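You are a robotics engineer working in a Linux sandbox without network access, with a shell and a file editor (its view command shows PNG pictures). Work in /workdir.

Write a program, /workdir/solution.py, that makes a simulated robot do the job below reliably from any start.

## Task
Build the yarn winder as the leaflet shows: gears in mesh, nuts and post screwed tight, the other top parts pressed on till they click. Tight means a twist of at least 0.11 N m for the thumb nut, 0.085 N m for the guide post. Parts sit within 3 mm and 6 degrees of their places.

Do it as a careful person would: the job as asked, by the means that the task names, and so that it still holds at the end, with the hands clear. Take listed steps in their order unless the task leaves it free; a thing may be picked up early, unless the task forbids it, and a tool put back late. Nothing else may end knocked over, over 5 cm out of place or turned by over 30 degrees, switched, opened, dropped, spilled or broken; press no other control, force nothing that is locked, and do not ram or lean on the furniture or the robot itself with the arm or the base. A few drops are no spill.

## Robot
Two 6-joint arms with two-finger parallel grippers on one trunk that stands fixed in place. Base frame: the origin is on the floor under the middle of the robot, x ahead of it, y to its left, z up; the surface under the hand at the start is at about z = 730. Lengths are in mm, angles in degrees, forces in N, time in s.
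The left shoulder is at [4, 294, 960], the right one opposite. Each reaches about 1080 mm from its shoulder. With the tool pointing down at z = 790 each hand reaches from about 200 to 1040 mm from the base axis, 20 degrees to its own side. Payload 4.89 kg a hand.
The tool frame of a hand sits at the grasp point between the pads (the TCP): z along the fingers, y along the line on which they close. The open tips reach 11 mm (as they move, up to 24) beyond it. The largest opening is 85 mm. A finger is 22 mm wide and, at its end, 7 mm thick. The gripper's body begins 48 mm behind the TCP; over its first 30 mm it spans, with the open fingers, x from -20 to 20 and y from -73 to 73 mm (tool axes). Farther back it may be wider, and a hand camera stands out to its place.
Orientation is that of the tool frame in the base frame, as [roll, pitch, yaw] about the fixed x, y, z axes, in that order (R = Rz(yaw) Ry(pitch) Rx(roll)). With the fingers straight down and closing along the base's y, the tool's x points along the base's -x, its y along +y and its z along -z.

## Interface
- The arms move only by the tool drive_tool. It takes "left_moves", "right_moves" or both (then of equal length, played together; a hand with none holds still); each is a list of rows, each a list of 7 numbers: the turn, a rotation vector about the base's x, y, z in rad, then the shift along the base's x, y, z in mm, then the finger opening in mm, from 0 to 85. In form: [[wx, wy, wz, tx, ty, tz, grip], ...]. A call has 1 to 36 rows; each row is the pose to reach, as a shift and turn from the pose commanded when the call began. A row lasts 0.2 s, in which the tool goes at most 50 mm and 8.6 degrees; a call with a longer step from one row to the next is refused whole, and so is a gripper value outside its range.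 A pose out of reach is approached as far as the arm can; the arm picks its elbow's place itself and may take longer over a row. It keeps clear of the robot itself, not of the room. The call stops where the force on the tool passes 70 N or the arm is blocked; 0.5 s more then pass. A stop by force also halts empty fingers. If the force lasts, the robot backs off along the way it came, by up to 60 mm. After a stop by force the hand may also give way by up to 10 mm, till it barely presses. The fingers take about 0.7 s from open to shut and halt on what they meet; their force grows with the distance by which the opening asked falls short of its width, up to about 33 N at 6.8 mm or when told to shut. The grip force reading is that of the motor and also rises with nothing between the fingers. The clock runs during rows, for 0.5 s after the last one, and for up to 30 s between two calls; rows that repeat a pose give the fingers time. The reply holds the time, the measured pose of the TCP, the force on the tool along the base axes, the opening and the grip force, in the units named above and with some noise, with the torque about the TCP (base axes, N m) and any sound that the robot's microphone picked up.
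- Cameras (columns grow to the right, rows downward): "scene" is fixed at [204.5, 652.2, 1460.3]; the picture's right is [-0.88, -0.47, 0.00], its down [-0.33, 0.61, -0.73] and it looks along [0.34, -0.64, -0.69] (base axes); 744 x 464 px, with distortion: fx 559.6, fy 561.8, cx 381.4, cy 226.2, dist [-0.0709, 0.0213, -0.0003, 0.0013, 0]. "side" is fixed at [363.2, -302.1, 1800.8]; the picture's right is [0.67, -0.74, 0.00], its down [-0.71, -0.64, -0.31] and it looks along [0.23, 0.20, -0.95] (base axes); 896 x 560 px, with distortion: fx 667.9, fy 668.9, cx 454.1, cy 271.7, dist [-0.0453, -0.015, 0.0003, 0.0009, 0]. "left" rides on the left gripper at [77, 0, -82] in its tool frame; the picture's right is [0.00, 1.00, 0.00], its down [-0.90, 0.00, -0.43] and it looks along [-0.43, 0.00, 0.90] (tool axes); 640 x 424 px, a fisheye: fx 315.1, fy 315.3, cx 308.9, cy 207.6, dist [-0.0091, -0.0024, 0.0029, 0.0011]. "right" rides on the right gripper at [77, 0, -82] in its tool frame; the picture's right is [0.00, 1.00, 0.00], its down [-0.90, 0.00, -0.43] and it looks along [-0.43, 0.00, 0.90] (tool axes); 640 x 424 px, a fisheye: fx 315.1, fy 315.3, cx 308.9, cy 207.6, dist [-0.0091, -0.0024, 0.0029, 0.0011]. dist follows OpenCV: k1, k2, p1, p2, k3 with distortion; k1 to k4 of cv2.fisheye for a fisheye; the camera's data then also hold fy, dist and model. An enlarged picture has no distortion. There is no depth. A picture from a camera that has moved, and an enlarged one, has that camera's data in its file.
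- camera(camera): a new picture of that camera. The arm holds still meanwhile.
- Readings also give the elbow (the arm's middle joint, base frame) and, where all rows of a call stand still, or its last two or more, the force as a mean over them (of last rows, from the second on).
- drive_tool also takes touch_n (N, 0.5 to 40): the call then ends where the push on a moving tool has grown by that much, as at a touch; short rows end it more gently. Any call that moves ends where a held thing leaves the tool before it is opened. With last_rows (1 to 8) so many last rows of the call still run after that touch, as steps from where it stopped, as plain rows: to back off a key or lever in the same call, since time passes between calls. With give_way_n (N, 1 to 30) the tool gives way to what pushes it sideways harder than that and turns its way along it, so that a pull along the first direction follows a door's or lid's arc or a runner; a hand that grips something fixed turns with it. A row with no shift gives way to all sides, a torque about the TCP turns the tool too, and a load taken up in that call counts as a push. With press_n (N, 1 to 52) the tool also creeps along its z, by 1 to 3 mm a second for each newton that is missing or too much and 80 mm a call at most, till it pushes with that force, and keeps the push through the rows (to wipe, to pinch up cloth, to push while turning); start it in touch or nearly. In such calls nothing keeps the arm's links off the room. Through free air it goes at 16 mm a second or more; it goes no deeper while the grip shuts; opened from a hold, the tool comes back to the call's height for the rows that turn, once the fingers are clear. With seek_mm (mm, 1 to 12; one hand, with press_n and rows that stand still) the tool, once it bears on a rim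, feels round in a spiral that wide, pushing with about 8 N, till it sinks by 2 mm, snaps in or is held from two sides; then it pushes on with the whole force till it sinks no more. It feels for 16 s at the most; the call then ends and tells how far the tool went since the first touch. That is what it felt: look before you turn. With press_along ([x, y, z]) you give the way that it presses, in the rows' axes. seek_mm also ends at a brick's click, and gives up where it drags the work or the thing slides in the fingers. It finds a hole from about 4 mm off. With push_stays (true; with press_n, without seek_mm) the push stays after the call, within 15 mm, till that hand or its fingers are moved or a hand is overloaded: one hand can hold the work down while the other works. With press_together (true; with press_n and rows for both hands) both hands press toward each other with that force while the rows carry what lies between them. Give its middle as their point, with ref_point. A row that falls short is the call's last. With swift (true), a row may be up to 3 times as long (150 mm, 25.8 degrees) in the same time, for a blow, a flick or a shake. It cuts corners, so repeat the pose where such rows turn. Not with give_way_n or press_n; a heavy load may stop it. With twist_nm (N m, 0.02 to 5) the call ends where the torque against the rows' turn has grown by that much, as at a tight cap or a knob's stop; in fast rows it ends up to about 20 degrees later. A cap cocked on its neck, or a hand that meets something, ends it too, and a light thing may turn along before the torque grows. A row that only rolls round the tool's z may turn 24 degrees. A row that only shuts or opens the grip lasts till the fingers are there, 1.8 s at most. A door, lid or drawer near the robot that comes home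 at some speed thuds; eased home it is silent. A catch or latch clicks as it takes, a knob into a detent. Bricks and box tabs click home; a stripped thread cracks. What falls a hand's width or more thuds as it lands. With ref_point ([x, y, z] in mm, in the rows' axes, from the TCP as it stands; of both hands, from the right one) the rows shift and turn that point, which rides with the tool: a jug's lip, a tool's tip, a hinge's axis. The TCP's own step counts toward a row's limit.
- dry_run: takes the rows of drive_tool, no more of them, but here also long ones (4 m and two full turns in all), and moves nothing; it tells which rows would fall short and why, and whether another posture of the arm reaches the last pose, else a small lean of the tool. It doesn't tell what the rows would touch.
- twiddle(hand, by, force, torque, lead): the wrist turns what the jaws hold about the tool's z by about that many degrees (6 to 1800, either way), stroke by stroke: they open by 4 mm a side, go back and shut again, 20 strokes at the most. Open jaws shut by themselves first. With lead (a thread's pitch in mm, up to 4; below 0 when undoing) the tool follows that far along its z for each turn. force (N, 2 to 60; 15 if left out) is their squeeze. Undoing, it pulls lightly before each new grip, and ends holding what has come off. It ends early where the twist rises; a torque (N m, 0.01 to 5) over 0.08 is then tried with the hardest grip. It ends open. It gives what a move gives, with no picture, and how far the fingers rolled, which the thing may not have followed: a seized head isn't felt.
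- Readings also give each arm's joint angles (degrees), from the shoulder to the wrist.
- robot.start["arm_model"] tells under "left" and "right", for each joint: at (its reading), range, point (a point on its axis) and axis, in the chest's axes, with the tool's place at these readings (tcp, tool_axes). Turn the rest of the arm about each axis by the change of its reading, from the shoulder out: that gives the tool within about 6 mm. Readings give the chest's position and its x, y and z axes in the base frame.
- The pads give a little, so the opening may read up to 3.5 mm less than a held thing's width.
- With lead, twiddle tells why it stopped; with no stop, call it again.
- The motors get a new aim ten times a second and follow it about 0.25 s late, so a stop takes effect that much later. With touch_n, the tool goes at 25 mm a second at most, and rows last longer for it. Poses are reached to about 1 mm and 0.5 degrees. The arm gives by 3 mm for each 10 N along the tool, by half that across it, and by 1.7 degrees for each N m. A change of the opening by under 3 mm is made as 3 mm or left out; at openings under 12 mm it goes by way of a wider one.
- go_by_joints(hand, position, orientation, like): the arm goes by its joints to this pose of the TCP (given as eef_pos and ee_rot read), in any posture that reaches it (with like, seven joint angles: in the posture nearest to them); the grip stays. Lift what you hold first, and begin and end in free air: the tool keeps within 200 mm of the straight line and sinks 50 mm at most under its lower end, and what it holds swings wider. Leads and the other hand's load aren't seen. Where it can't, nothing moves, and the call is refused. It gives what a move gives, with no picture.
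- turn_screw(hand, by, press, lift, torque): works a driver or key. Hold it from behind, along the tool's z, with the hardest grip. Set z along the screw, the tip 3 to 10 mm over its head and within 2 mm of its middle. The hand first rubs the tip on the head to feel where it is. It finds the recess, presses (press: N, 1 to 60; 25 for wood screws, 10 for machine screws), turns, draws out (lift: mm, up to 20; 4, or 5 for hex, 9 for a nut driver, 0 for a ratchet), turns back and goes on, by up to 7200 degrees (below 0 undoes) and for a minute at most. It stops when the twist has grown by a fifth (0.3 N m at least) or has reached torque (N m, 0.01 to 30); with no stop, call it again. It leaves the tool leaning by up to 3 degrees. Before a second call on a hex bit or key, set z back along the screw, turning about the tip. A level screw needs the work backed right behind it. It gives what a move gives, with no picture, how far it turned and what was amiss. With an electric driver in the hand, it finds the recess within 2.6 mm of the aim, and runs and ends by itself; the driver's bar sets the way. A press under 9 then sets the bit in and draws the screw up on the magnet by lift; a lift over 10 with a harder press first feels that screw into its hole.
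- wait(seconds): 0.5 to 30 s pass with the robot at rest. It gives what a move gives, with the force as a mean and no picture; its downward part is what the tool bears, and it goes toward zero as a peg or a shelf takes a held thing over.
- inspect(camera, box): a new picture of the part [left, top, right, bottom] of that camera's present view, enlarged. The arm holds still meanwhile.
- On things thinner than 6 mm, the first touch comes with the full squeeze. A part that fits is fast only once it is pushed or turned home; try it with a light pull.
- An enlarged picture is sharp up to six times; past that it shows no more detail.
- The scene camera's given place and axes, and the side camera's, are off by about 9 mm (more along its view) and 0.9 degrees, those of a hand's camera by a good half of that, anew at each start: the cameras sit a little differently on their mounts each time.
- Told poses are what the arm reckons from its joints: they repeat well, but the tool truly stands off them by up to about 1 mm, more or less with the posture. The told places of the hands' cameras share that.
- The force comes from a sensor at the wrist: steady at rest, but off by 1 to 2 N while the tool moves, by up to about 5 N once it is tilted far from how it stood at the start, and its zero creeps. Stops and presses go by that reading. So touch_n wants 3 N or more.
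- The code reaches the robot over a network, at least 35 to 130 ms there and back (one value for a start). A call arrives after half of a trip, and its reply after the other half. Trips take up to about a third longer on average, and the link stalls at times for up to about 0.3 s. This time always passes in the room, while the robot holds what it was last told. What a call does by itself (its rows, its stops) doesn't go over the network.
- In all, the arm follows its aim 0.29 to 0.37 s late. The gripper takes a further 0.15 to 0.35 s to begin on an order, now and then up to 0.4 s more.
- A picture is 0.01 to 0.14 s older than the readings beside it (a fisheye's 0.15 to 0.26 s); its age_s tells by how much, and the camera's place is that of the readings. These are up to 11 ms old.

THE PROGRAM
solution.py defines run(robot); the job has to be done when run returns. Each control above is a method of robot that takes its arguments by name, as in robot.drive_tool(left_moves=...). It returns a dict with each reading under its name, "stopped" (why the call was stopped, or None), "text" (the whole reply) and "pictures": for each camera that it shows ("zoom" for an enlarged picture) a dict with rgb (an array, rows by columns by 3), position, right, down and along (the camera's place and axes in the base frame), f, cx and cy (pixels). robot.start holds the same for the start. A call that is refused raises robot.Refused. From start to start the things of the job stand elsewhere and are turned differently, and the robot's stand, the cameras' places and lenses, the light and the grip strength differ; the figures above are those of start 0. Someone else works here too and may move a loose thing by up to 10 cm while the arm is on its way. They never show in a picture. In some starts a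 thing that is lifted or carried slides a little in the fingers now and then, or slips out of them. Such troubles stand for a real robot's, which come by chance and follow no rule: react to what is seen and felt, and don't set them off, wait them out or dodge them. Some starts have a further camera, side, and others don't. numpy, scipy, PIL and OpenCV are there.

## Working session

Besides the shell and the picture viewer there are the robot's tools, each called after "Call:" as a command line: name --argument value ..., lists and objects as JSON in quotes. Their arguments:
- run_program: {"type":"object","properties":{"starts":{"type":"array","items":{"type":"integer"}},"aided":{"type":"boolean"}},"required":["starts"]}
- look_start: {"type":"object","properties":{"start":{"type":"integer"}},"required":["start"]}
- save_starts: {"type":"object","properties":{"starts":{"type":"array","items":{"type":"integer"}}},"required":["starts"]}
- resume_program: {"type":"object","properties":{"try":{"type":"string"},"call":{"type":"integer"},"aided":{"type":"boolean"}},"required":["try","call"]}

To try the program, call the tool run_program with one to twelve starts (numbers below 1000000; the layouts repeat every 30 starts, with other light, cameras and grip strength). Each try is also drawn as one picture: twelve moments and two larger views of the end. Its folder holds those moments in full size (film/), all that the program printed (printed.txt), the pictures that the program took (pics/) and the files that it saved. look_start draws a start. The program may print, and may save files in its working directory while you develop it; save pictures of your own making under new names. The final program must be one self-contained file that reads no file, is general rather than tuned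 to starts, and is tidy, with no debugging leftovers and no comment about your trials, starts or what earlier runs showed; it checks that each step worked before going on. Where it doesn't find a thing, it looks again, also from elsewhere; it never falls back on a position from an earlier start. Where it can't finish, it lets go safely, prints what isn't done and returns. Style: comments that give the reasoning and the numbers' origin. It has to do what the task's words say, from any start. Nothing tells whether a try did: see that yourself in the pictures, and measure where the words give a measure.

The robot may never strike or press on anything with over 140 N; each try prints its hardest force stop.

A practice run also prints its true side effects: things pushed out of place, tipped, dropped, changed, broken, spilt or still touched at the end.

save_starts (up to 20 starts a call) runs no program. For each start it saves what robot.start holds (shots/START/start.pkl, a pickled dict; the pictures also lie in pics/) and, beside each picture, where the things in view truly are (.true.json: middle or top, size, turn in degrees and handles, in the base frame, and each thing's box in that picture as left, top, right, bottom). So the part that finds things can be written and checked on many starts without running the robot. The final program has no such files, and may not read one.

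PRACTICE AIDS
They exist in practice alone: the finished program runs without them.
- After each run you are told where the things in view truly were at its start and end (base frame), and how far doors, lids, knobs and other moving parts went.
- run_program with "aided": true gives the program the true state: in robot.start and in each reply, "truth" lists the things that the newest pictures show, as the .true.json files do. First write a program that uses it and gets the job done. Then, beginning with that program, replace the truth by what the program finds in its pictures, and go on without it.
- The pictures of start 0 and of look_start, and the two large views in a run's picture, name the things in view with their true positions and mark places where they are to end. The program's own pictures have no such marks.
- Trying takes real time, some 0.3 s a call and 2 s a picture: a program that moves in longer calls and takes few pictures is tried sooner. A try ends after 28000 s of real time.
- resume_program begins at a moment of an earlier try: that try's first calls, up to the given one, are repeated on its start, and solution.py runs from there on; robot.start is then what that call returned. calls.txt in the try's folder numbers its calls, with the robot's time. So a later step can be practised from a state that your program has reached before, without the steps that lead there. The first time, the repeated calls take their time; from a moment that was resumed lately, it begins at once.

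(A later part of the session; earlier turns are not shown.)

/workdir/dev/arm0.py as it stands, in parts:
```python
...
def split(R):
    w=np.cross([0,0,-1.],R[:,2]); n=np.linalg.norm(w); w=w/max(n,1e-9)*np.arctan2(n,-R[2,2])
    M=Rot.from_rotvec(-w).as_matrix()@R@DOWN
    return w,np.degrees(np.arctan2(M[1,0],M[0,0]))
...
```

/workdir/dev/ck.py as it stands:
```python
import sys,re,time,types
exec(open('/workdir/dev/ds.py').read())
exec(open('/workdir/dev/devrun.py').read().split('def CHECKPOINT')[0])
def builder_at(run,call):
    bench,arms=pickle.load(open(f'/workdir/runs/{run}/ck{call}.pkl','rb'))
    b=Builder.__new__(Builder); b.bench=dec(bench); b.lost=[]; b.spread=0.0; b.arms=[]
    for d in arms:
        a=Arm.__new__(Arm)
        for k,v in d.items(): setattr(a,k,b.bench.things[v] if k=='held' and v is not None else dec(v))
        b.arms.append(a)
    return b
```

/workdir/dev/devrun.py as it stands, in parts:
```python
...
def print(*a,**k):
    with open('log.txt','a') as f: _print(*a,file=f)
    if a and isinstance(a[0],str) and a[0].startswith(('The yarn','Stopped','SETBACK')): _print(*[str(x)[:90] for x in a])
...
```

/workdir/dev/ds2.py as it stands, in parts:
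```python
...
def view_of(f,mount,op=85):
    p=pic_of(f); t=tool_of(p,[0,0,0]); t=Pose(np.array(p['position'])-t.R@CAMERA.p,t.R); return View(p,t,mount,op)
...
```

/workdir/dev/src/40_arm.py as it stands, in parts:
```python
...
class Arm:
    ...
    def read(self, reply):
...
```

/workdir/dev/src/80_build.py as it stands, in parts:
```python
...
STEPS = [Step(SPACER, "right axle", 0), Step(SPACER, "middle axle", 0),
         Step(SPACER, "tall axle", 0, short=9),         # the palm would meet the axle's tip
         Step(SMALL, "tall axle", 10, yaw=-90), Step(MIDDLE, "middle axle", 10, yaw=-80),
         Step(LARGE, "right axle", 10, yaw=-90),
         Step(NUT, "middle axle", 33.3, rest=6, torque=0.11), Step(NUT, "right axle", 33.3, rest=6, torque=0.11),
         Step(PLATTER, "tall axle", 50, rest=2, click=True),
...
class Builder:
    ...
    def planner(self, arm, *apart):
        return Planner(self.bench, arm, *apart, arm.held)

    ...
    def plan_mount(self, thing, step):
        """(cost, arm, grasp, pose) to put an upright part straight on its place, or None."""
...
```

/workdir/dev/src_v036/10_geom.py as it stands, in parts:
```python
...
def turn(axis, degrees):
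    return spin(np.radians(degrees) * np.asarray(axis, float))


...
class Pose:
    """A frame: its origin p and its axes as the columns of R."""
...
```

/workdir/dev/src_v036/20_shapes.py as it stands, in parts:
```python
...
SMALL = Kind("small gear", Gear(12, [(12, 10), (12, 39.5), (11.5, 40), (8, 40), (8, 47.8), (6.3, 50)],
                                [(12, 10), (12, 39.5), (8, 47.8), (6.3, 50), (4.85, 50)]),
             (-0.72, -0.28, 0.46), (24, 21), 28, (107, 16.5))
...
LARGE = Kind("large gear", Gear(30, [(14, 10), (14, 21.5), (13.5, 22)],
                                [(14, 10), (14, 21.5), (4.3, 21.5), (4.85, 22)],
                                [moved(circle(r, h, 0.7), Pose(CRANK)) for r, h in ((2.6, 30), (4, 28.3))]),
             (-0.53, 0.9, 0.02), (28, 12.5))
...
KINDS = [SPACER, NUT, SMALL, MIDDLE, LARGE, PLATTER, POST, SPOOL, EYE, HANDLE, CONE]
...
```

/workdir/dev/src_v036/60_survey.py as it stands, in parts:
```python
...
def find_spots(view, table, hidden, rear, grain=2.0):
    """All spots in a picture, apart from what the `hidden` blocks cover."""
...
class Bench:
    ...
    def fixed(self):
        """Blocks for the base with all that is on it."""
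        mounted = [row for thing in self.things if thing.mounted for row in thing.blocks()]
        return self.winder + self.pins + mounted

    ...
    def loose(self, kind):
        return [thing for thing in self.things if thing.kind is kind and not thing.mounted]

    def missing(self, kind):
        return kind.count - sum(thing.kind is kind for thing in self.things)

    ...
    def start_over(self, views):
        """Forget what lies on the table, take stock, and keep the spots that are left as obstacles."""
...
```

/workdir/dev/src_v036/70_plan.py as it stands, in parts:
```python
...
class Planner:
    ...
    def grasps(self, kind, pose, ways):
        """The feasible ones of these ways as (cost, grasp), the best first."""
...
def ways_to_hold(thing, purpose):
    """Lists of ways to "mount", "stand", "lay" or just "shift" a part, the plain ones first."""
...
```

```bash
cd /workdir; cut -c1-220 runs/037_start58/log.txt | sed -n '/checkpoint small gear/,$p' | head -60; ls runs/037_start58/dbg*lost.jpg; python3 -c "
from PIL import Image
import glob
fs=sorted(glob.glob('runs/037_start58/dbg*lost.jpg'))[:6]
W=Image.new('RGB',(1500,1000))
for k,f in enumerate(fs):
    i=Image.open(f); i.thumbnail((500,500)); W.paste(i,((k%3)*500,(k//3)*500))
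W.save('/tmp/o.png')
"
```

```text
== checkpoint small gear on the tall axle call 139 cpu 26
locate middle gear right [ 868.7 -291.4  740.1] 0.68 T:[ 0.3 -0.6  0.9] tilt 0/0 yaw -92.0/8
plan mount right (30, 0, 0, False, False) 40 [620. -32. 759.]
locate middle gear right [ 869.1 -291.4  740.1] 0.67 T:[-0.1 -0.6  0.9] tilt 0/0 yaw -92.0/-12
grip 26.0 26 31.7 [0.3 0.  0.5] [0.2, 0.0, 0.2]
   same 0.64 slid 0.65 [ 0.4  0.1 -0. ] 0.0
   same 0.64 slid 0.31 [-2.7  0.2  6.1] 0.1
hold middle gear 0.64 [ 0.39  0.1  -0.02] [-0.   0.   0.1] 26.0 T:[ 0.6 -0.4  1.4] tilt 0/0 yaw -92.0/-12 dbg 17
   [ 151 stopped stopped in row 10 (right hand): the held thing left the tool; the commanded pose is now the measured one [379.9, 400.0, 1080.6] [687.7, -102.1, 872.9] ]
SETBACK the hand was stopped on its way: stopped in row 10 (right hand): the held thing left the tool; the commanded pose is now the measured one
SETBACK the middle gear slipped from the fingers
perched middle gear 18 8 0.1 [114.9 -63.7  46.4] T:[ 59.4  -4.  -42.8] tilt 26/51 yaw -82.0/4
struck crank handle 0.07 T:[23.7 13.3  0.5] tilt 90/86 yaw 22.0/120
looked for middle gear ['middle gear'] []
perched middle gear 19 8 0.11 [119.8 -61.9  41.4] T:[ 55.5  -4.5 -37.4] tilt 26/47 yaw -82.0/11
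looked for middle gear ['middle gear'] []
SETBACK no middle gear is to be seen
perched middle gear 20 8 0.03 [110.9 -92.9 116. ] T:[  63.3   25.2 -112.5] tilt 26/55 yaw -82.0/8
looked for middle gear ['middle gear'] []
SETBACK no middle gear is to be seen
perched middle gear 21 8 0.09 [109.2 -63.1  53.4] T:[ 66.1  -3.2 -49.5] tilt 26/34 yaw -82.0/-11
looked for middle gear ['middle gear'] []
SETBACK no middle gear is to be seen
perched middle gear 22 8 0.07 [125.3 -59.9  33.2] T:[ 50.   -6.4 -29.3] tilt 26/39 yaw -82.0/11
looked for middle gear ['crank handle'] [[798.0, -113.0, 740.0]]
locate middle gear right [ 801.5 -109.9  740.1] 0.21 T:[-6.5 -3.1 12.9] tilt 26/0 yaw -82.0/7
plan mount right (0, 0, 0, False, False) 40 [620. -32. 759.]
locate middle gear right [ 802.3 -112.8  740.1] 0.16 T:[-7.3 -0.2 12.9] tilt 26/0 yaw -82.0/-10
SETBACK the middle gear isn't where it was
looked for middle gear [] [[801.0, -96.0, 740.0]]
locate middle gear right [ 797.8 -111.4  740.1] 0.36 T:[-2.8 -1.6 12.9] tilt 26/0 yaw -82.0/5
plan mount right (15, 0, 0, False, False) 40 [620. -32. 759.]
locate middle gear right [ 802.6 -110.1  740.1] 0.21 T:[-7.6 -2.9 12.9] tilt 26/0 yaw -82.0/-10
SETBACK the middle gear isn't where it was
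looked for middle gear ['crank handle'] [[788.0, -128.0, 740.0]]
locate middle gear right [ 792.6 -114.4  740.1] 0.21 T:[ 2.4  1.4 12.9] tilt 26/0 yaw -82.0/-3
SETBACK the middle gear isn't where it was
looked for middle gear ['crank handle'] [[792.0, -113.0, 740.0]]
locate middle gear right [ 799.5 -112.2  740.1] 0.29 T:[-4.5 -0.8 12.9] tilt 26/0 yaw -82.0/4
SETBACK the middle gear isn't where it was
looked for middle gear ['crank handle'] [[796.0, -113.0, 740.0]]
locate middle gear right [ 800.2 -109.3  740.1] 0.32 T:[-5.2 -3.7 12.9] tilt 26/0 yaw -82.0/-10
plan mount right (0, 0, 0, False, False) 40 [620. -32. 759.]
locate middle gear right [ 802.6 -111.5  740.1] 0.16 T:[-7.6 -1.5 12.9] tilt 26/0 yaw -82.0/-7
SETBACK the middle gear isn't where it was
looked for middle gear ['crank handle'] [[795.0, -113.0, 740.0]]
locate middle gear right [ 799.3 -110.1  740.1] 0.33 T:[-4.3 -2.9 12.9] tilt 26/0 yaw -82.0/7
plan mount right (0, 0, 0, False, False) 40 [620. -32. 759.]
locate middle gear right [ 802.5 -111.4  740.1] 0.17 T:[-7.5 -1.6 12.9] tilt 26/0 yaw -82.0/-5
SETBACK the middle gear isn't where it was
looked for middle gear ['crank handle'] [[792.0, -114.0, 740.0]]
locate middle gear right [ 793.3 -113.6  740.1] 0.18 T:[ 1.7  0.6 12.9] tilt 26/0 yaw -82.0/-4
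SETBACK the middle gear isn't where it was
Stopped because the middle gear isn't where it was. Not done: middle gear on the middle axle, large gear on the right axle, thumb nut on the middle axle, thumb nut on the right axle, platter on the tall axle, thumb nut o
runs/037_start58/dbg023lost.jpg
runs/037_start58/dbg024lost.jpg
runs/037_start58/dbg025lost.jpg
runs/037_start58/dbg026lost.jpg
runs/037_start58/dbg027lost.jpg
runs/037_start58/dbg028lost.jpg
runs/037_start58/dbg029lost.jpg
```

View /tmp/o.png

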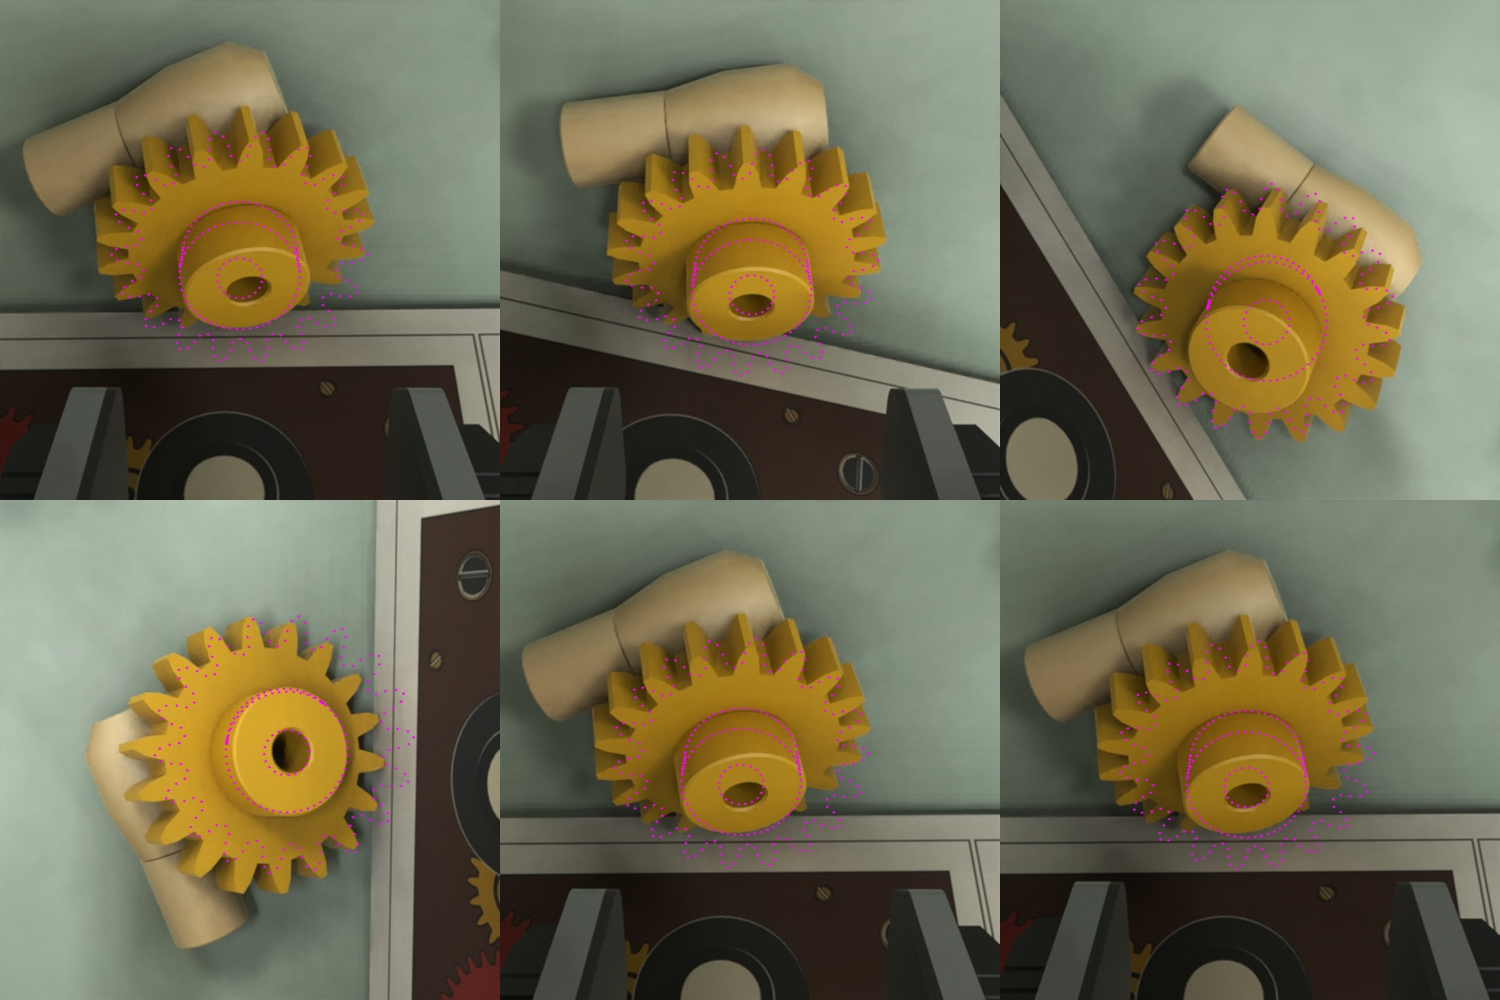

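```bash
cd /workdir; cat > /tmp/t51.py <<'E'
exec(open('/workdir/dev/ck.py').read())
b=builder_at('037_start51',107); step=STEPS[3]
thing=b.bench.loose(SMALL)[0]; thing.pose=Pose([607.2,-119.6,729.8],turn(Z,4))
for drop in (False,True):
  if drop: b.bench.things=[t for t in b.bench.things if t.kind is not LARGE]
  for arm in b.arms:
    P=b.planner(arm,thing)
    gs=P.grasps(SMALL,thing.pose,ways_to_hold(thing,'mount')[0]); print(arm.name,len(gs),[round(c,1) for c,_ in gs[:5]])
  p=b.plan_mount(thing,step); print(p and p[0])
print(len(b.bench.strangers),len(b.bench.neighbours),[ (r[:3].round().tolist(),(2*r[12:15]).round().tolist()) for r in b.bench.strangers if np.linalg.norm(r[:2]-b.bench.base.p[:2])<480])
print([ (r[:3].round().tolist(),(2*r[12:15]).round().tolist()) for r in b.bench.neighbours])
E
python3 /tmp/t51.py; sed -n 108,200p runs/037_start51/calls.txt | awk '{print $1,$4}' | tr '\n' ' '; ls runs/037_start51/pics | grep -v json | tr '\n' ' '; cat dev/ds2.py; cat dev/inject.py; cat dev/perch.py
```

```text
left 23 [np.float64(1.3), np.float64(1.4), np.float64(1.4), np.float64(1.5), np.float64(1.5)]
right 23 [np.float64(0.9), np.float64(0.9), np.float64(1.0), np.float64(1.1), np.float64(1.2)]
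3.0241920909167526
left 23 [np.float64(1.1), np.float64(1.2), np.float64(1.2), np.float64(1.2), np.float64(1.2)]
right 23 [np.float64(0.8), np.float64(0.9), np.float64(0.9), np.float64(0.9), np.float64(0.9)]
2.939445987768403
14 14 []
[([706.0, 555.0, 751.0], [53.0, 16.0, 43.0]), ([713.0, 632.0, 751.0], [47.0, 104.0, 43.0]), ([706.0, 474.0, 751.0], [37.0, 54.0, 43.0]), ([704.0, 541.0, 751.0], [36.0, 58.0, 43.0]), ([705.0, 645.0, 751.0], [136.0, 40.0, 43.0]), ([781.0, 474.0, 751.0], [50.0, 36.0, 43.0]), ([781.0, 542.0, 751.0], [58.0, 36.0, 43.0]), ([780.0, 645.0, 751.0], [136.0, 38.0, 43.0]), ([862.0, 494.0, 751.0], [54.0, 50.0, 43.0]), ([861.0, 653.0, 751.0], [54.0, 44.0, 43.0]), ([856.0, 568.0, 751.0], [37.0, 30.0, 43.0]), ([927.0, 613.0, 751.0], [44.0, 40.0, 43.0]), ([931.0, 535.0, 751.0], [16.0, 20.0, 43.0]), ([1034.0, 668.0, 873.0], [90.0, 134.0, 288.0])]
108 drive_tool 109 drive_tool 110 inspect 111 drive_tool 112 drive_tool 113 inspect 114 drive_tool 115 drive_tool 116 drive_tool 117 drive_tool 118 inspect 119 drive_tool 120 inspect 121 drive_tool 122 drive_tool 123 drive_tool 124 drive_tool 125 drive_tool 126 drive_tool 127 inspect 128 drive_tool 129 drive_tool 130 inspect 131 drive_tool 132 drive_tool 133 drive_tool 134 drive_tool 135 inspect 136 drive_tool 137 drive_tool 138 drive_tool 139 drive_tool 140 drive_tool 141 inspect 142 drive_tool 143 inspect 144 drive_tool 145 inspect 146 drive_tool 147 inspect 148 drive_tool 149 inspect 150 drive_tool 151 inspect 152 drive_tool 153 inspect 154 drive_tool 155 inspect 156 drive_tool 157 camera 158 drive_tool 159 drive_tool 160 camera 161 drive_tool 162 camera 163 drive_tool 164 camera 165 drive_tool 166 drive_tool 167 camera 168 drive_tool 169 camera 170 drive_tool 171 camera 172 drive_tool 173 inspect 174 drive_tool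 175 drive_tool 176 drive_tool 177 camera 178 drive_tool 179 drive_tool 180 camera 181 drive_tool 182 camera 183 drive_tool 184 camera 185 drive_tool 186 drive_tool 187 camera 188 drive_tool 189 camera 190 drive_tool 191 camera 192 drive_tool 193 inspect 194 drive_tool 195 drive_tool 196 drive_tool 197 camera 198 drive_tool 199 drive_tool 200 camera 000_left.png 000_right.png 000_scene.png 000_side.png 001_left.png 004_zoom.png 007_zoom.png 009_zoom.png 012_zoom.png 014_zoom.png 017_zoom.png 019_zoom.png 022_zoom.png 025_left.png 027_left.png 029_left.png 033_zoom.png 036_zoom.png 038_zoom.png 041_zoom.png 043_zoom.png 046_zoom.png 048_zoom.png 051_zoom.png 054_right.png 056_right.png 058_right.png 062_zoom.png 068_zoom.png 071_zoom.png 077_zoom.png 080_zoom.png 086_zoom.png 089_zoom.png 095_zoom.png 098_zoom.png 105_zoom.png 107_zoom.png 115_zoom.png 121_zoom.png 123_zoom.png 130_zoom.png 134_zoom.png 137_zoom.png 143_zoom.png 145_zoom.png 153_zoom.png 156_zoom.png 162_zoom.png 169_zoom.png 171_zoom.png 173_zoom.png 175_zoom.png 177_zoom.png 180_zoom.png 182_zoom.png 184_zoom.png 187_right.png 190_left.png 192_left.png 194_left.png 198_right.png 200_right.png 202_right.png 205_zoom.png 209_right.png 212_left.png 215_left.png 217_left.png 220_right.png 222_right.png 224_right.png 227_zoom.png 231_right.png 234_left.png 236_left.png 239_left.png 242_right.png 244_right.png 246_right.png 249_zoom.png 254_right.png 257_left.png 260_left.png 262_left.png 265_right.png 267_right.png 269_right.png 272_zoom.png 276_right.png 279_left.png 281_left.png 283_left.png 287_right.png 289_right.png 291_right.png 293_zoom.png 298_right.png 301_left.png 303_left.png 305_left.png 308_right.png 310_right.png 312_right.png 316_zoom.png 318_zoom.png 320_zoom.png 322_zoom.png 324_zoom.png 326_zoom.png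 328_zoom.png 330_zoom.png 336_zoom.png 338_zoom.png 340_zoom.png 342_zoom.png 344_zoom.png 346_zoom.png 348_zoom.png 351_zoom.png 353_right.png 357_left.png 359_left.png 361_left.png 364_right.png 366_right.png 368_right.png 372_zoom.png 374_zoom.png 376_zoom.png 379_zoom.png 381_zoom.png 383_zoom.png 385_zoom.png 387_zoom.png 389_right.png 393_left.png 395_left.png 397_left.png 400_right.png 402_right.png 404_right.png 406_zoom.png 411_right.png 414_left.png 416_left.png 418_left.png 421_right.png 423_right.png 425_right.png 427_zoom.png 433_right.png 436_left.png 438_left.png 440_left.png 443_right.png 445_right.png 447_right.png 450_zoom.png 454_right.png 457_left.png 459_left.png 461_left.png 464_right.png 466_right.png 468_zoom.png exec(open('/workdir/dev/ds.py').read())
exec(open('/workdir/dev/devrun.py').read().split('def CHECKPOINT')[0])
from PIL import Image
import os
def pic_of(f):
    p=json.load(open(f[:-4]+'.json')); p['rgb']=np.array(Image.open(f).convert('RGB')); return p
def view_of(f,mount,op=85):
    p=pic_of(f); t=tool_of(p,[0,0,0]); t=Pose(np.array(p['position'])-t.R@CAMERA.p,t.R); return View(p,t,mount,op)
def survey_of(run):
    d=f'/workdir/runs/{run}'; ck=min(glob.glob(d+'/ck*.pkl'),key=lambda f:int(re.findall(r'ck(\d+)',f)[0]))
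    bench,arms=pickle.load(open(ck,'rb')); views=[]
    for a in arms:
        fs=sorted(glob.glob(d+f"/pics/*_{a['name']}.png"),key=lambda f:int(os.path.basename(f).split('_')[0]))
        views+=[view_of(f,dec(a['mount'])) for f in fs if int(os.path.basename(f).split('_')[0])>15][:3]
    return dec(arms[0]['base']),views
def bench2(run):
    base,sv=survey_of(run)
    lf=find_leaflet(sv[-1],base) or find_leaflet(sv[0],base); u=Bench(base,lf,2000,2000)
    b=Bench(base,lf,*[table_edge(sv,base,w,u.room[:3]+u.winder) for w in(-Y,-X)]); b.start_over(sv); return b,sv
def judge(run):
    b,sv=bench2(run); s=int(run.split('start')[1]); T=[t for t in truth(s if os.path.exists(f'/workdir/shots/{s}') else s%30) if t['name'] in NAMES]; bad=[]
    for th in b.things:
        d=min([np.linalg.norm(np.array(t['centre'][:2])-th.middle[:2]) for t in T if NAMES[t['name']] is th.kind],default=-1)
        if d>9: bad.append((th.kind.name,round(d)))
    near=[((r[:2]-b.base.p[:2]).round().astype(int).tolist(),(2*r[12:14]).round().astype(int).tolist()) for r in b.strangers if np.linalg.norm(r[:2]-b.base.p[:2])<480]
    return run,[k.name for k in KINDS if b.missing(k)],bad,len(b.strangers),near
if __name__=='__main__':
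    from multiprocessing import Pool
    cv2.setNumThreads(1)
    runs=[os.path.basename(r) for g in sys.argv[1:] for r in sorted(glob.glob('/workdir/runs/'+g))]
    with Pool(2) as p:
        for r in p.imap(judge,runs): print(*r)
# dev only: let parts drop over the winder at random
_travel=Builder.travel
_rng=[None]; _dropped=collections.Counter()
def travel(self,arm,goal):
    if _rng[0] is None: _rng[0]=np.random.default_rng(int(abs(arm.tool.p).sum()*10)%100000+SEED)
    rng=_rng[0]
    if arm.held and self.bench and clearance(np.r_[goal.p[:2],740,0][None],self.bench.winder)<0 and _dropped[arm.held.kind.name]<(2 if arm.held.kind is NUT else 1) and rng.random()<P_DROP.get(arm.held.kind,0.8):
        _dropped[arm.held.kind.name]+=1
        load=placed(arm.hold,Thing(arm.held.kind,Pose([0,0,0])).balls())
        corners=self.planner(arm).route(arm.tool,goal,arm.opening,load)
        if corners:
            poses=[p for a,b in zip([arm.tool]+corners,corners) for p in glide(arm.side,a,b,8,8)]
            over=[i for i,p in enumerate(poses) if clearance(np.r_[p.p[:2],740,0][None],self.bench.winder)<12]
            i=over[-1] if rng.random()<0.3 else rng.choice(over)
            way=poses[:i+1]; way=way[::-1][::1][::-1]
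            for k in range(0,len(way),20): arm.drive(way[k:k+20]+([way[-1]] if k+20>=len(way) else []))
            print("INJECT",arm.held.kind.name,(arm.base.inv()@arm.tool@arm.hold).p.round())
            a=arm.asked; arm.jaws(arm.width+8); 
            arm.move(arm.tool+25*Z); arm.jaws(a)
            raise Setback("injected")
    return _travel(self,arm,goal)
Builder.travel=travel
exec(open('/workdir/dev/lib.py').read())
import time
TN={'spacer':'gear spacer','platter':'yarn platter'}
def loadp(f):
    name,vs,m,b,fixed,T=pickle.load(open(f,'rb'))
    kind=[k for k in KINDS if k.name==name][0]; base=Pose(*b)
    views=[View(pic,Pose(p,R),Pose(*m),op) for pic,p,R,op in vs]
    ts=[t for t in T if t['name']==TN.get(name,name)]
    ts=[(base.inv()@np.array(t['centre'],float),t['tilt']) for t in ts]
    ts=[(c,t) for c,t in ts if -115<c[0]<115 and -170<c[1]<225 and clearance(np.r_[base@c,0][None],fixed[6:])>0]
    return kind,views,base,fixed,ts
def test(f,show=None):
    kind,views,base,fixed,ts=loadp(f); t=time.process_time()
    score,pose=fit_perched(views,kind,base,fixed)
    c=base.inv()@pose@kind.shape.middle
    print(f[14:],kind.name,round(score,2),c.round(1),round(angle_between(pose.axis,Z)),'truth',[((x-c).round(1).tolist(),tl) for x,tl in ts],round(time.process_time()-t,1),flush=True)
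    if show is not None:
        for v in views[:8:2]:
            im=draw(v,kind.shape,pose); u=v.project(base@(ts[0][0] if ts else c)).astype(int); h=130
            im=np.pad(im,((h,h),(h,h),(0,0))); u=np.clip(u,0,v.size-1); show.append(im[u[1]:u[1]+2*h,u[0]:u[0]+2*h])
if __name__=='__main__':
    ims=[]
    for f in sys.argv[1:]: test(f if f.startswith('/') else '/workdir/'+f,ims)
    sheet(ims,'/tmp/o.png',8 if len(ims)>12 else 4,(200,200) if len(ims)>12 else None)
```

```bash
cd /workdir; cat dev/src/50_calib.py; cat dev/src/10_geom.py | sed -n 1,100p; cat > /tmp/t51b.py <<'E'
__name__='x'
exec(open('/workdir/dev/ds2.py').read()); exec(open('/workdir/dev/ck.py').read())
b=builder_at('037_start51',107); M={a.name:a.mount for a in b.arms}
V=[view_of(f'/workdir/runs/037_start51/pics/{n}.png',M[n.split('_')[1]]) for n in '190_left 192_left 194_left 198_right 200_right 202_right'.split()]
b.bench.start_over(V); print([k.name for k in KINDS if b.bench.missing(k)])
print([ (r[:3].round().tolist(),(2*r[12:15]).round().tolist()) for r in b.bench.strangers if np.linalg.norm(r[:2]-b.bench.base.p[:2])<480])
for v in V:
  for s in find_spots(v,b.bench.table,b.bench.fixed()+b.bench.room+[b.bench.floor],b.bench.base.p[0]+b.bench.row):
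    if np.linalg.norm(s.frame.p[:2]-[580,-140])<70: print(s.frame.p.round(),s.size.round(),s.colour.round(2))
E
python3 /tmp/t51b.py
```

```text
# ---------------------------------------------------------------------------------------------
# The base, and the calibration of a hand's camera on it
# ---------------------------------------------------------------------------------------------
TABLE = 730.0       # about; each arm measures it by the base


def top_view(view, height, reach=420, grain=2.0):
    """The picture laid onto a level plane: its points, their colours, and which ones it shows."""
    steps = np.arange(-reach, reach, grain)
    centre = view.cam.p + 100 * unit(view.cam.axis * [1, 1, 0])
    x, y = np.meshgrid(centre[0] + steps, centre[1] + steps, indexing="ij")
    points = np.stack([x, y, np.full_like(x, height)], -1)
    return points, sample(view.colour, view.project(points)), view.shows(points, 2)


def clipped(colour):
    """Where the picture's green has reached its ceiling, so that the table's hue is lost."""
    return colour[..., 0] - (colour[..., 1] + colour[..., 2]) / 3 > log_colour([246] * 3)[0]


def table_colour(colour):
    """The table is the one wide green thing: take the middle of the greener half of a view."""
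    green = -colour[:, 1] - colour[:, 2]
    calm = (np.abs(colour[:, 1] - colour[:, 2]) < 0.3) & ~clipped(colour)
    calm |= calm.sum() < len(calm) / 20
    return np.median(colour[calm & (green >= np.percentile(green[calm], 50))], axis=0)


def find_base(view):
    """The base's pose from one whole picture, or None: a brown oblong with its four screws."""
    points, colour, seen = top_view(view, TABLE + BASE_THICK)
    hue = colour - table_colour(colour[seen])
    brown = seen & (hue[..., 1] > 0.2) & (hue[..., 1] < 0.9) & (hue[..., 0] < -0.2) & (hue[..., 2] > -0.4)
    brown = cv2.morphologyEx(brown.astype(np.uint8), cv2.MORPH_CLOSE, np.ones((3, 3)))
    # The share of brown under a window of the base's size, in cells of 2 mm; thin things don't count.
    cover = cv2.blur(cv2.morphologyEx(brown, cv2.MORPH_OPEN, np.ones((9, 9))).astype(np.float32), (151, 67))
    if cover.max() < 0.5:
        return None
    middle = points[cover > cover.max() - 0.02].mean(0)
    offset = np.r_[(BASE_LOW + BASE_HIGH) / 2, 0]
    poses = [Pose(middle - turn(Z, yaw) @ offset, turn(Z, yaw)) for yaw in np.arange(-12, 12.1, 1.0)]
    score, pose = search(view, BASE, poses, 30, 2.0)[0]
    return pose if score > 0.2 else None


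def solve_mount(views, base):
    """The camera's true mount and the base's pose that best explain the screws in all views.

    Gives them with the scatter that is left, in mm, and the number of screws that were used."""
    def unpack(v):
        return CAMERA @ Pose(v[:3], spin(v[3:6])), Pose(v[6:9], spin(v[9] * Z))

    def misses(v):
        mount, base = unpack(v)
        out = []
        for view, screws, pixels, scale in sightings:
            view.cam = view.tool @ mount
            out.append((view.project(base @ screws) - pixels).ravel() / scale)
        # The data sheet's spread for the mount, 5 mm and half a degree, keeps it in bounds.
        return np.concatenate(out + [v[:3] * 0.2 / 5, v[3:6] * 0.2 / 0.01])

    values = np.r_[np.zeros(6), base.p, np.radians(heading(base.R[:, 0]))]
    for rough in (True, False):
        mount, base = unpack(values)
        sightings = []
        for view in views:
            view.cam = view.tool @ mount
            guess = base
            if rough:
                # An uncalibrated camera sees the base shifted, turned and at a wrong distance.
                along = unit(base.p - view.cam.p)
                guesses = [search(view, BASE, [Pose(base.p + d * along, turn(Z, a) @ base.R)
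                                               for a in (-1, 0, 1)], 25, 1.5)[0] for d in (-8, 0, 8)]
                guess = max(guesses, key=lambda item: item[0])[1]
                guess = refine(view, BASE, guess, motions(5 * np.eye(3), np.eye(3)), 2.5)[0]
            found = []
            for screw in SCREWS[view.shows(guess @ SCREWS, 6)]:
                pose = search(view, SCREW, [Pose(guess @ screw)], 2.5 if rough else 1.5, 0.6)[0][1]
                pose, support = refine(view, SCREW, pose, motions([5 * X, 5 * Y]), 0.6)
                if support > 0.3:
                    found.append((screw, view.project(pose.p)))
            if found:
                sightings.append((view, *map(np.array, zip(*found)), view.px_per_mm(base.p)))
        if not sightings:
            return mount, base, np.inf, 0
        fit = least_squares(misses, values, x_scale=[1, 1, 1, 0.01, 0.01, 0.01, 1, 1, 1, 0.01],
                            loss="cauchy", f_scale=1.0 if rough else 0.3)
        values = fit.x
    left = np.abs(fit.fun[:-6])
    return (*unpack(values), float(1.48 * np.median(left)), int((left < 0.8).sum() // 2))


# Yaw, pitch, distance and sideways shift of the calibrating views: turns about two axes tell the
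# camera's place, near and far its tilt, and the shifts its roll from the base's yaw.
CALIBRATION = [(0, 20, 380, 110), (0, 10, 330, -110), (0, 0, 255, 0), (80, 18, 300, 30), (110, 0, 280, -30),
               (0, -18, 290, 0), (-110, 0, 280, 30), (-80, 18, 300, -30)]


import collections
import contextlib
import copy
import functools
import itertools

import cv2
import numpy as np
from scipy.ndimage import gaussian_filter, maximum_filter
from scipy.optimize import least_squares
from scipy.spatial.distance import cdist
from scipy.spatial.transform import Rotation

# ---------------------------------------------------------------------------------------------
# Geometry. Lengths are in mm, angles in degrees, and all is in the robot's base frame.
# ---------------------------------------------------------------------------------------------
X, Y, Z = np.eye(3)
DOWN = np.diag([-1.0, 1.0, -1.0])       # tool axes with the fingers straight down


def spin(vector):
    """Rotation matrix of a rotation vector in rad."""
    return cv2.Rodrigues(np.asarray(vector, float))[0]


def turn(axis, degrees):
    return spin(np.radians(degrees) * np.asarray(axis, float))


def unit(v):
    return v / np.maximum(np.linalg.norm(v, axis=-1, keepdims=True), 1e-9)


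def heading(v):
    return float(np.degrees(np.arctan2(v[1], v[0])))


def bearing(degrees):
    return np.array([np.cos(np.radians(degrees)), np.sin(np.radians(degrees)), 0.0])


def wrap(degrees, period=360.0):
    return (degrees + period / 2) % period - period / 2


def angle_between(a, b):
    return float(np.degrees(np.arctan2(np.linalg.norm(np.cross(a, b)), np.dot(a, b))))


def swing(a, b):
    """Rotation vector of the shortest turn from direction a to direction b."""
    return unit(np.cross(a, b)) * np.radians(angle_between(a, b))


class Pose:
    """A frame: its origin p and its axes as the columns of R."""

    def __init__(self, p, R=None):
        self.p = np.array(p, float)
        self.R = np.eye(3) if R is None else R

    def __matmul__(self, other):
        if isinstance(other, Pose):
            return Pose(self.p + self.R @ other.p, self.R @ other.R)
        return self.p + np.asarray(other, float) @ self.R.T

    def __add__(self, shift):
        return Pose(self.p + shift, self.R)

    def inv(self):
        return Pose(-self.p @ self.R, self.R.T)

    def turned(self, R, about=None):
        """This frame turned by R (base axes) about a point, by default its own origin."""
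        about = self.p if about is None else about
        return Pose(about + R @ (self.p - about), R @ self.R)

    def apart(self, other):
        return float(np.linalg.norm(self.p - other.p))

    def askew(self, other):
        """How differently two frames are turned: 0.1 for 4 degrees, 2 for a quarter turn, 2.8 for a half."""
        return float(np.linalg.norm(self.R - other.R))

    @property
    def axis(self):
        return self.R[:, 2]


def block(pose, low, high, rounded=0.0):
    """The box from low to high in the frame `pose`, its upright edges rounded, as one row."""
    low, high = np.array(low, float), np.array(high, float)
    return np.r_[pose @ ((low + high) / 2), pose.R.ravel(), (high - low) / 2, rounded]


def column(pose, radius, low, high):
    return block(pose, [-radius, -radius, low], [radius, radius, high], radius)


def behind(points, eye, blocks, margin):
['large gear']
[([571.0, -159.0, 751.0], [136.0, 101.0, 43.0]), ([566.0, -125.0, 751.0], [126.0, 62.0, 43.0]), ([574.0, -156.0, 751.0], [142.0, 101.0, 43.0])]
[ 571. -159.  737.] [136. 101.] [-0.39  0.73  0.02]
[ 566. -125.  737.] [126.  62.] [-0.64  0.44  0.  ]
[ 620. -108.  737.] [24. 44.] [-0.8  -0.29  0.41]
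[ 574. -156.  737.] [142. 101.] [-0.32  0.64  0.03]
```

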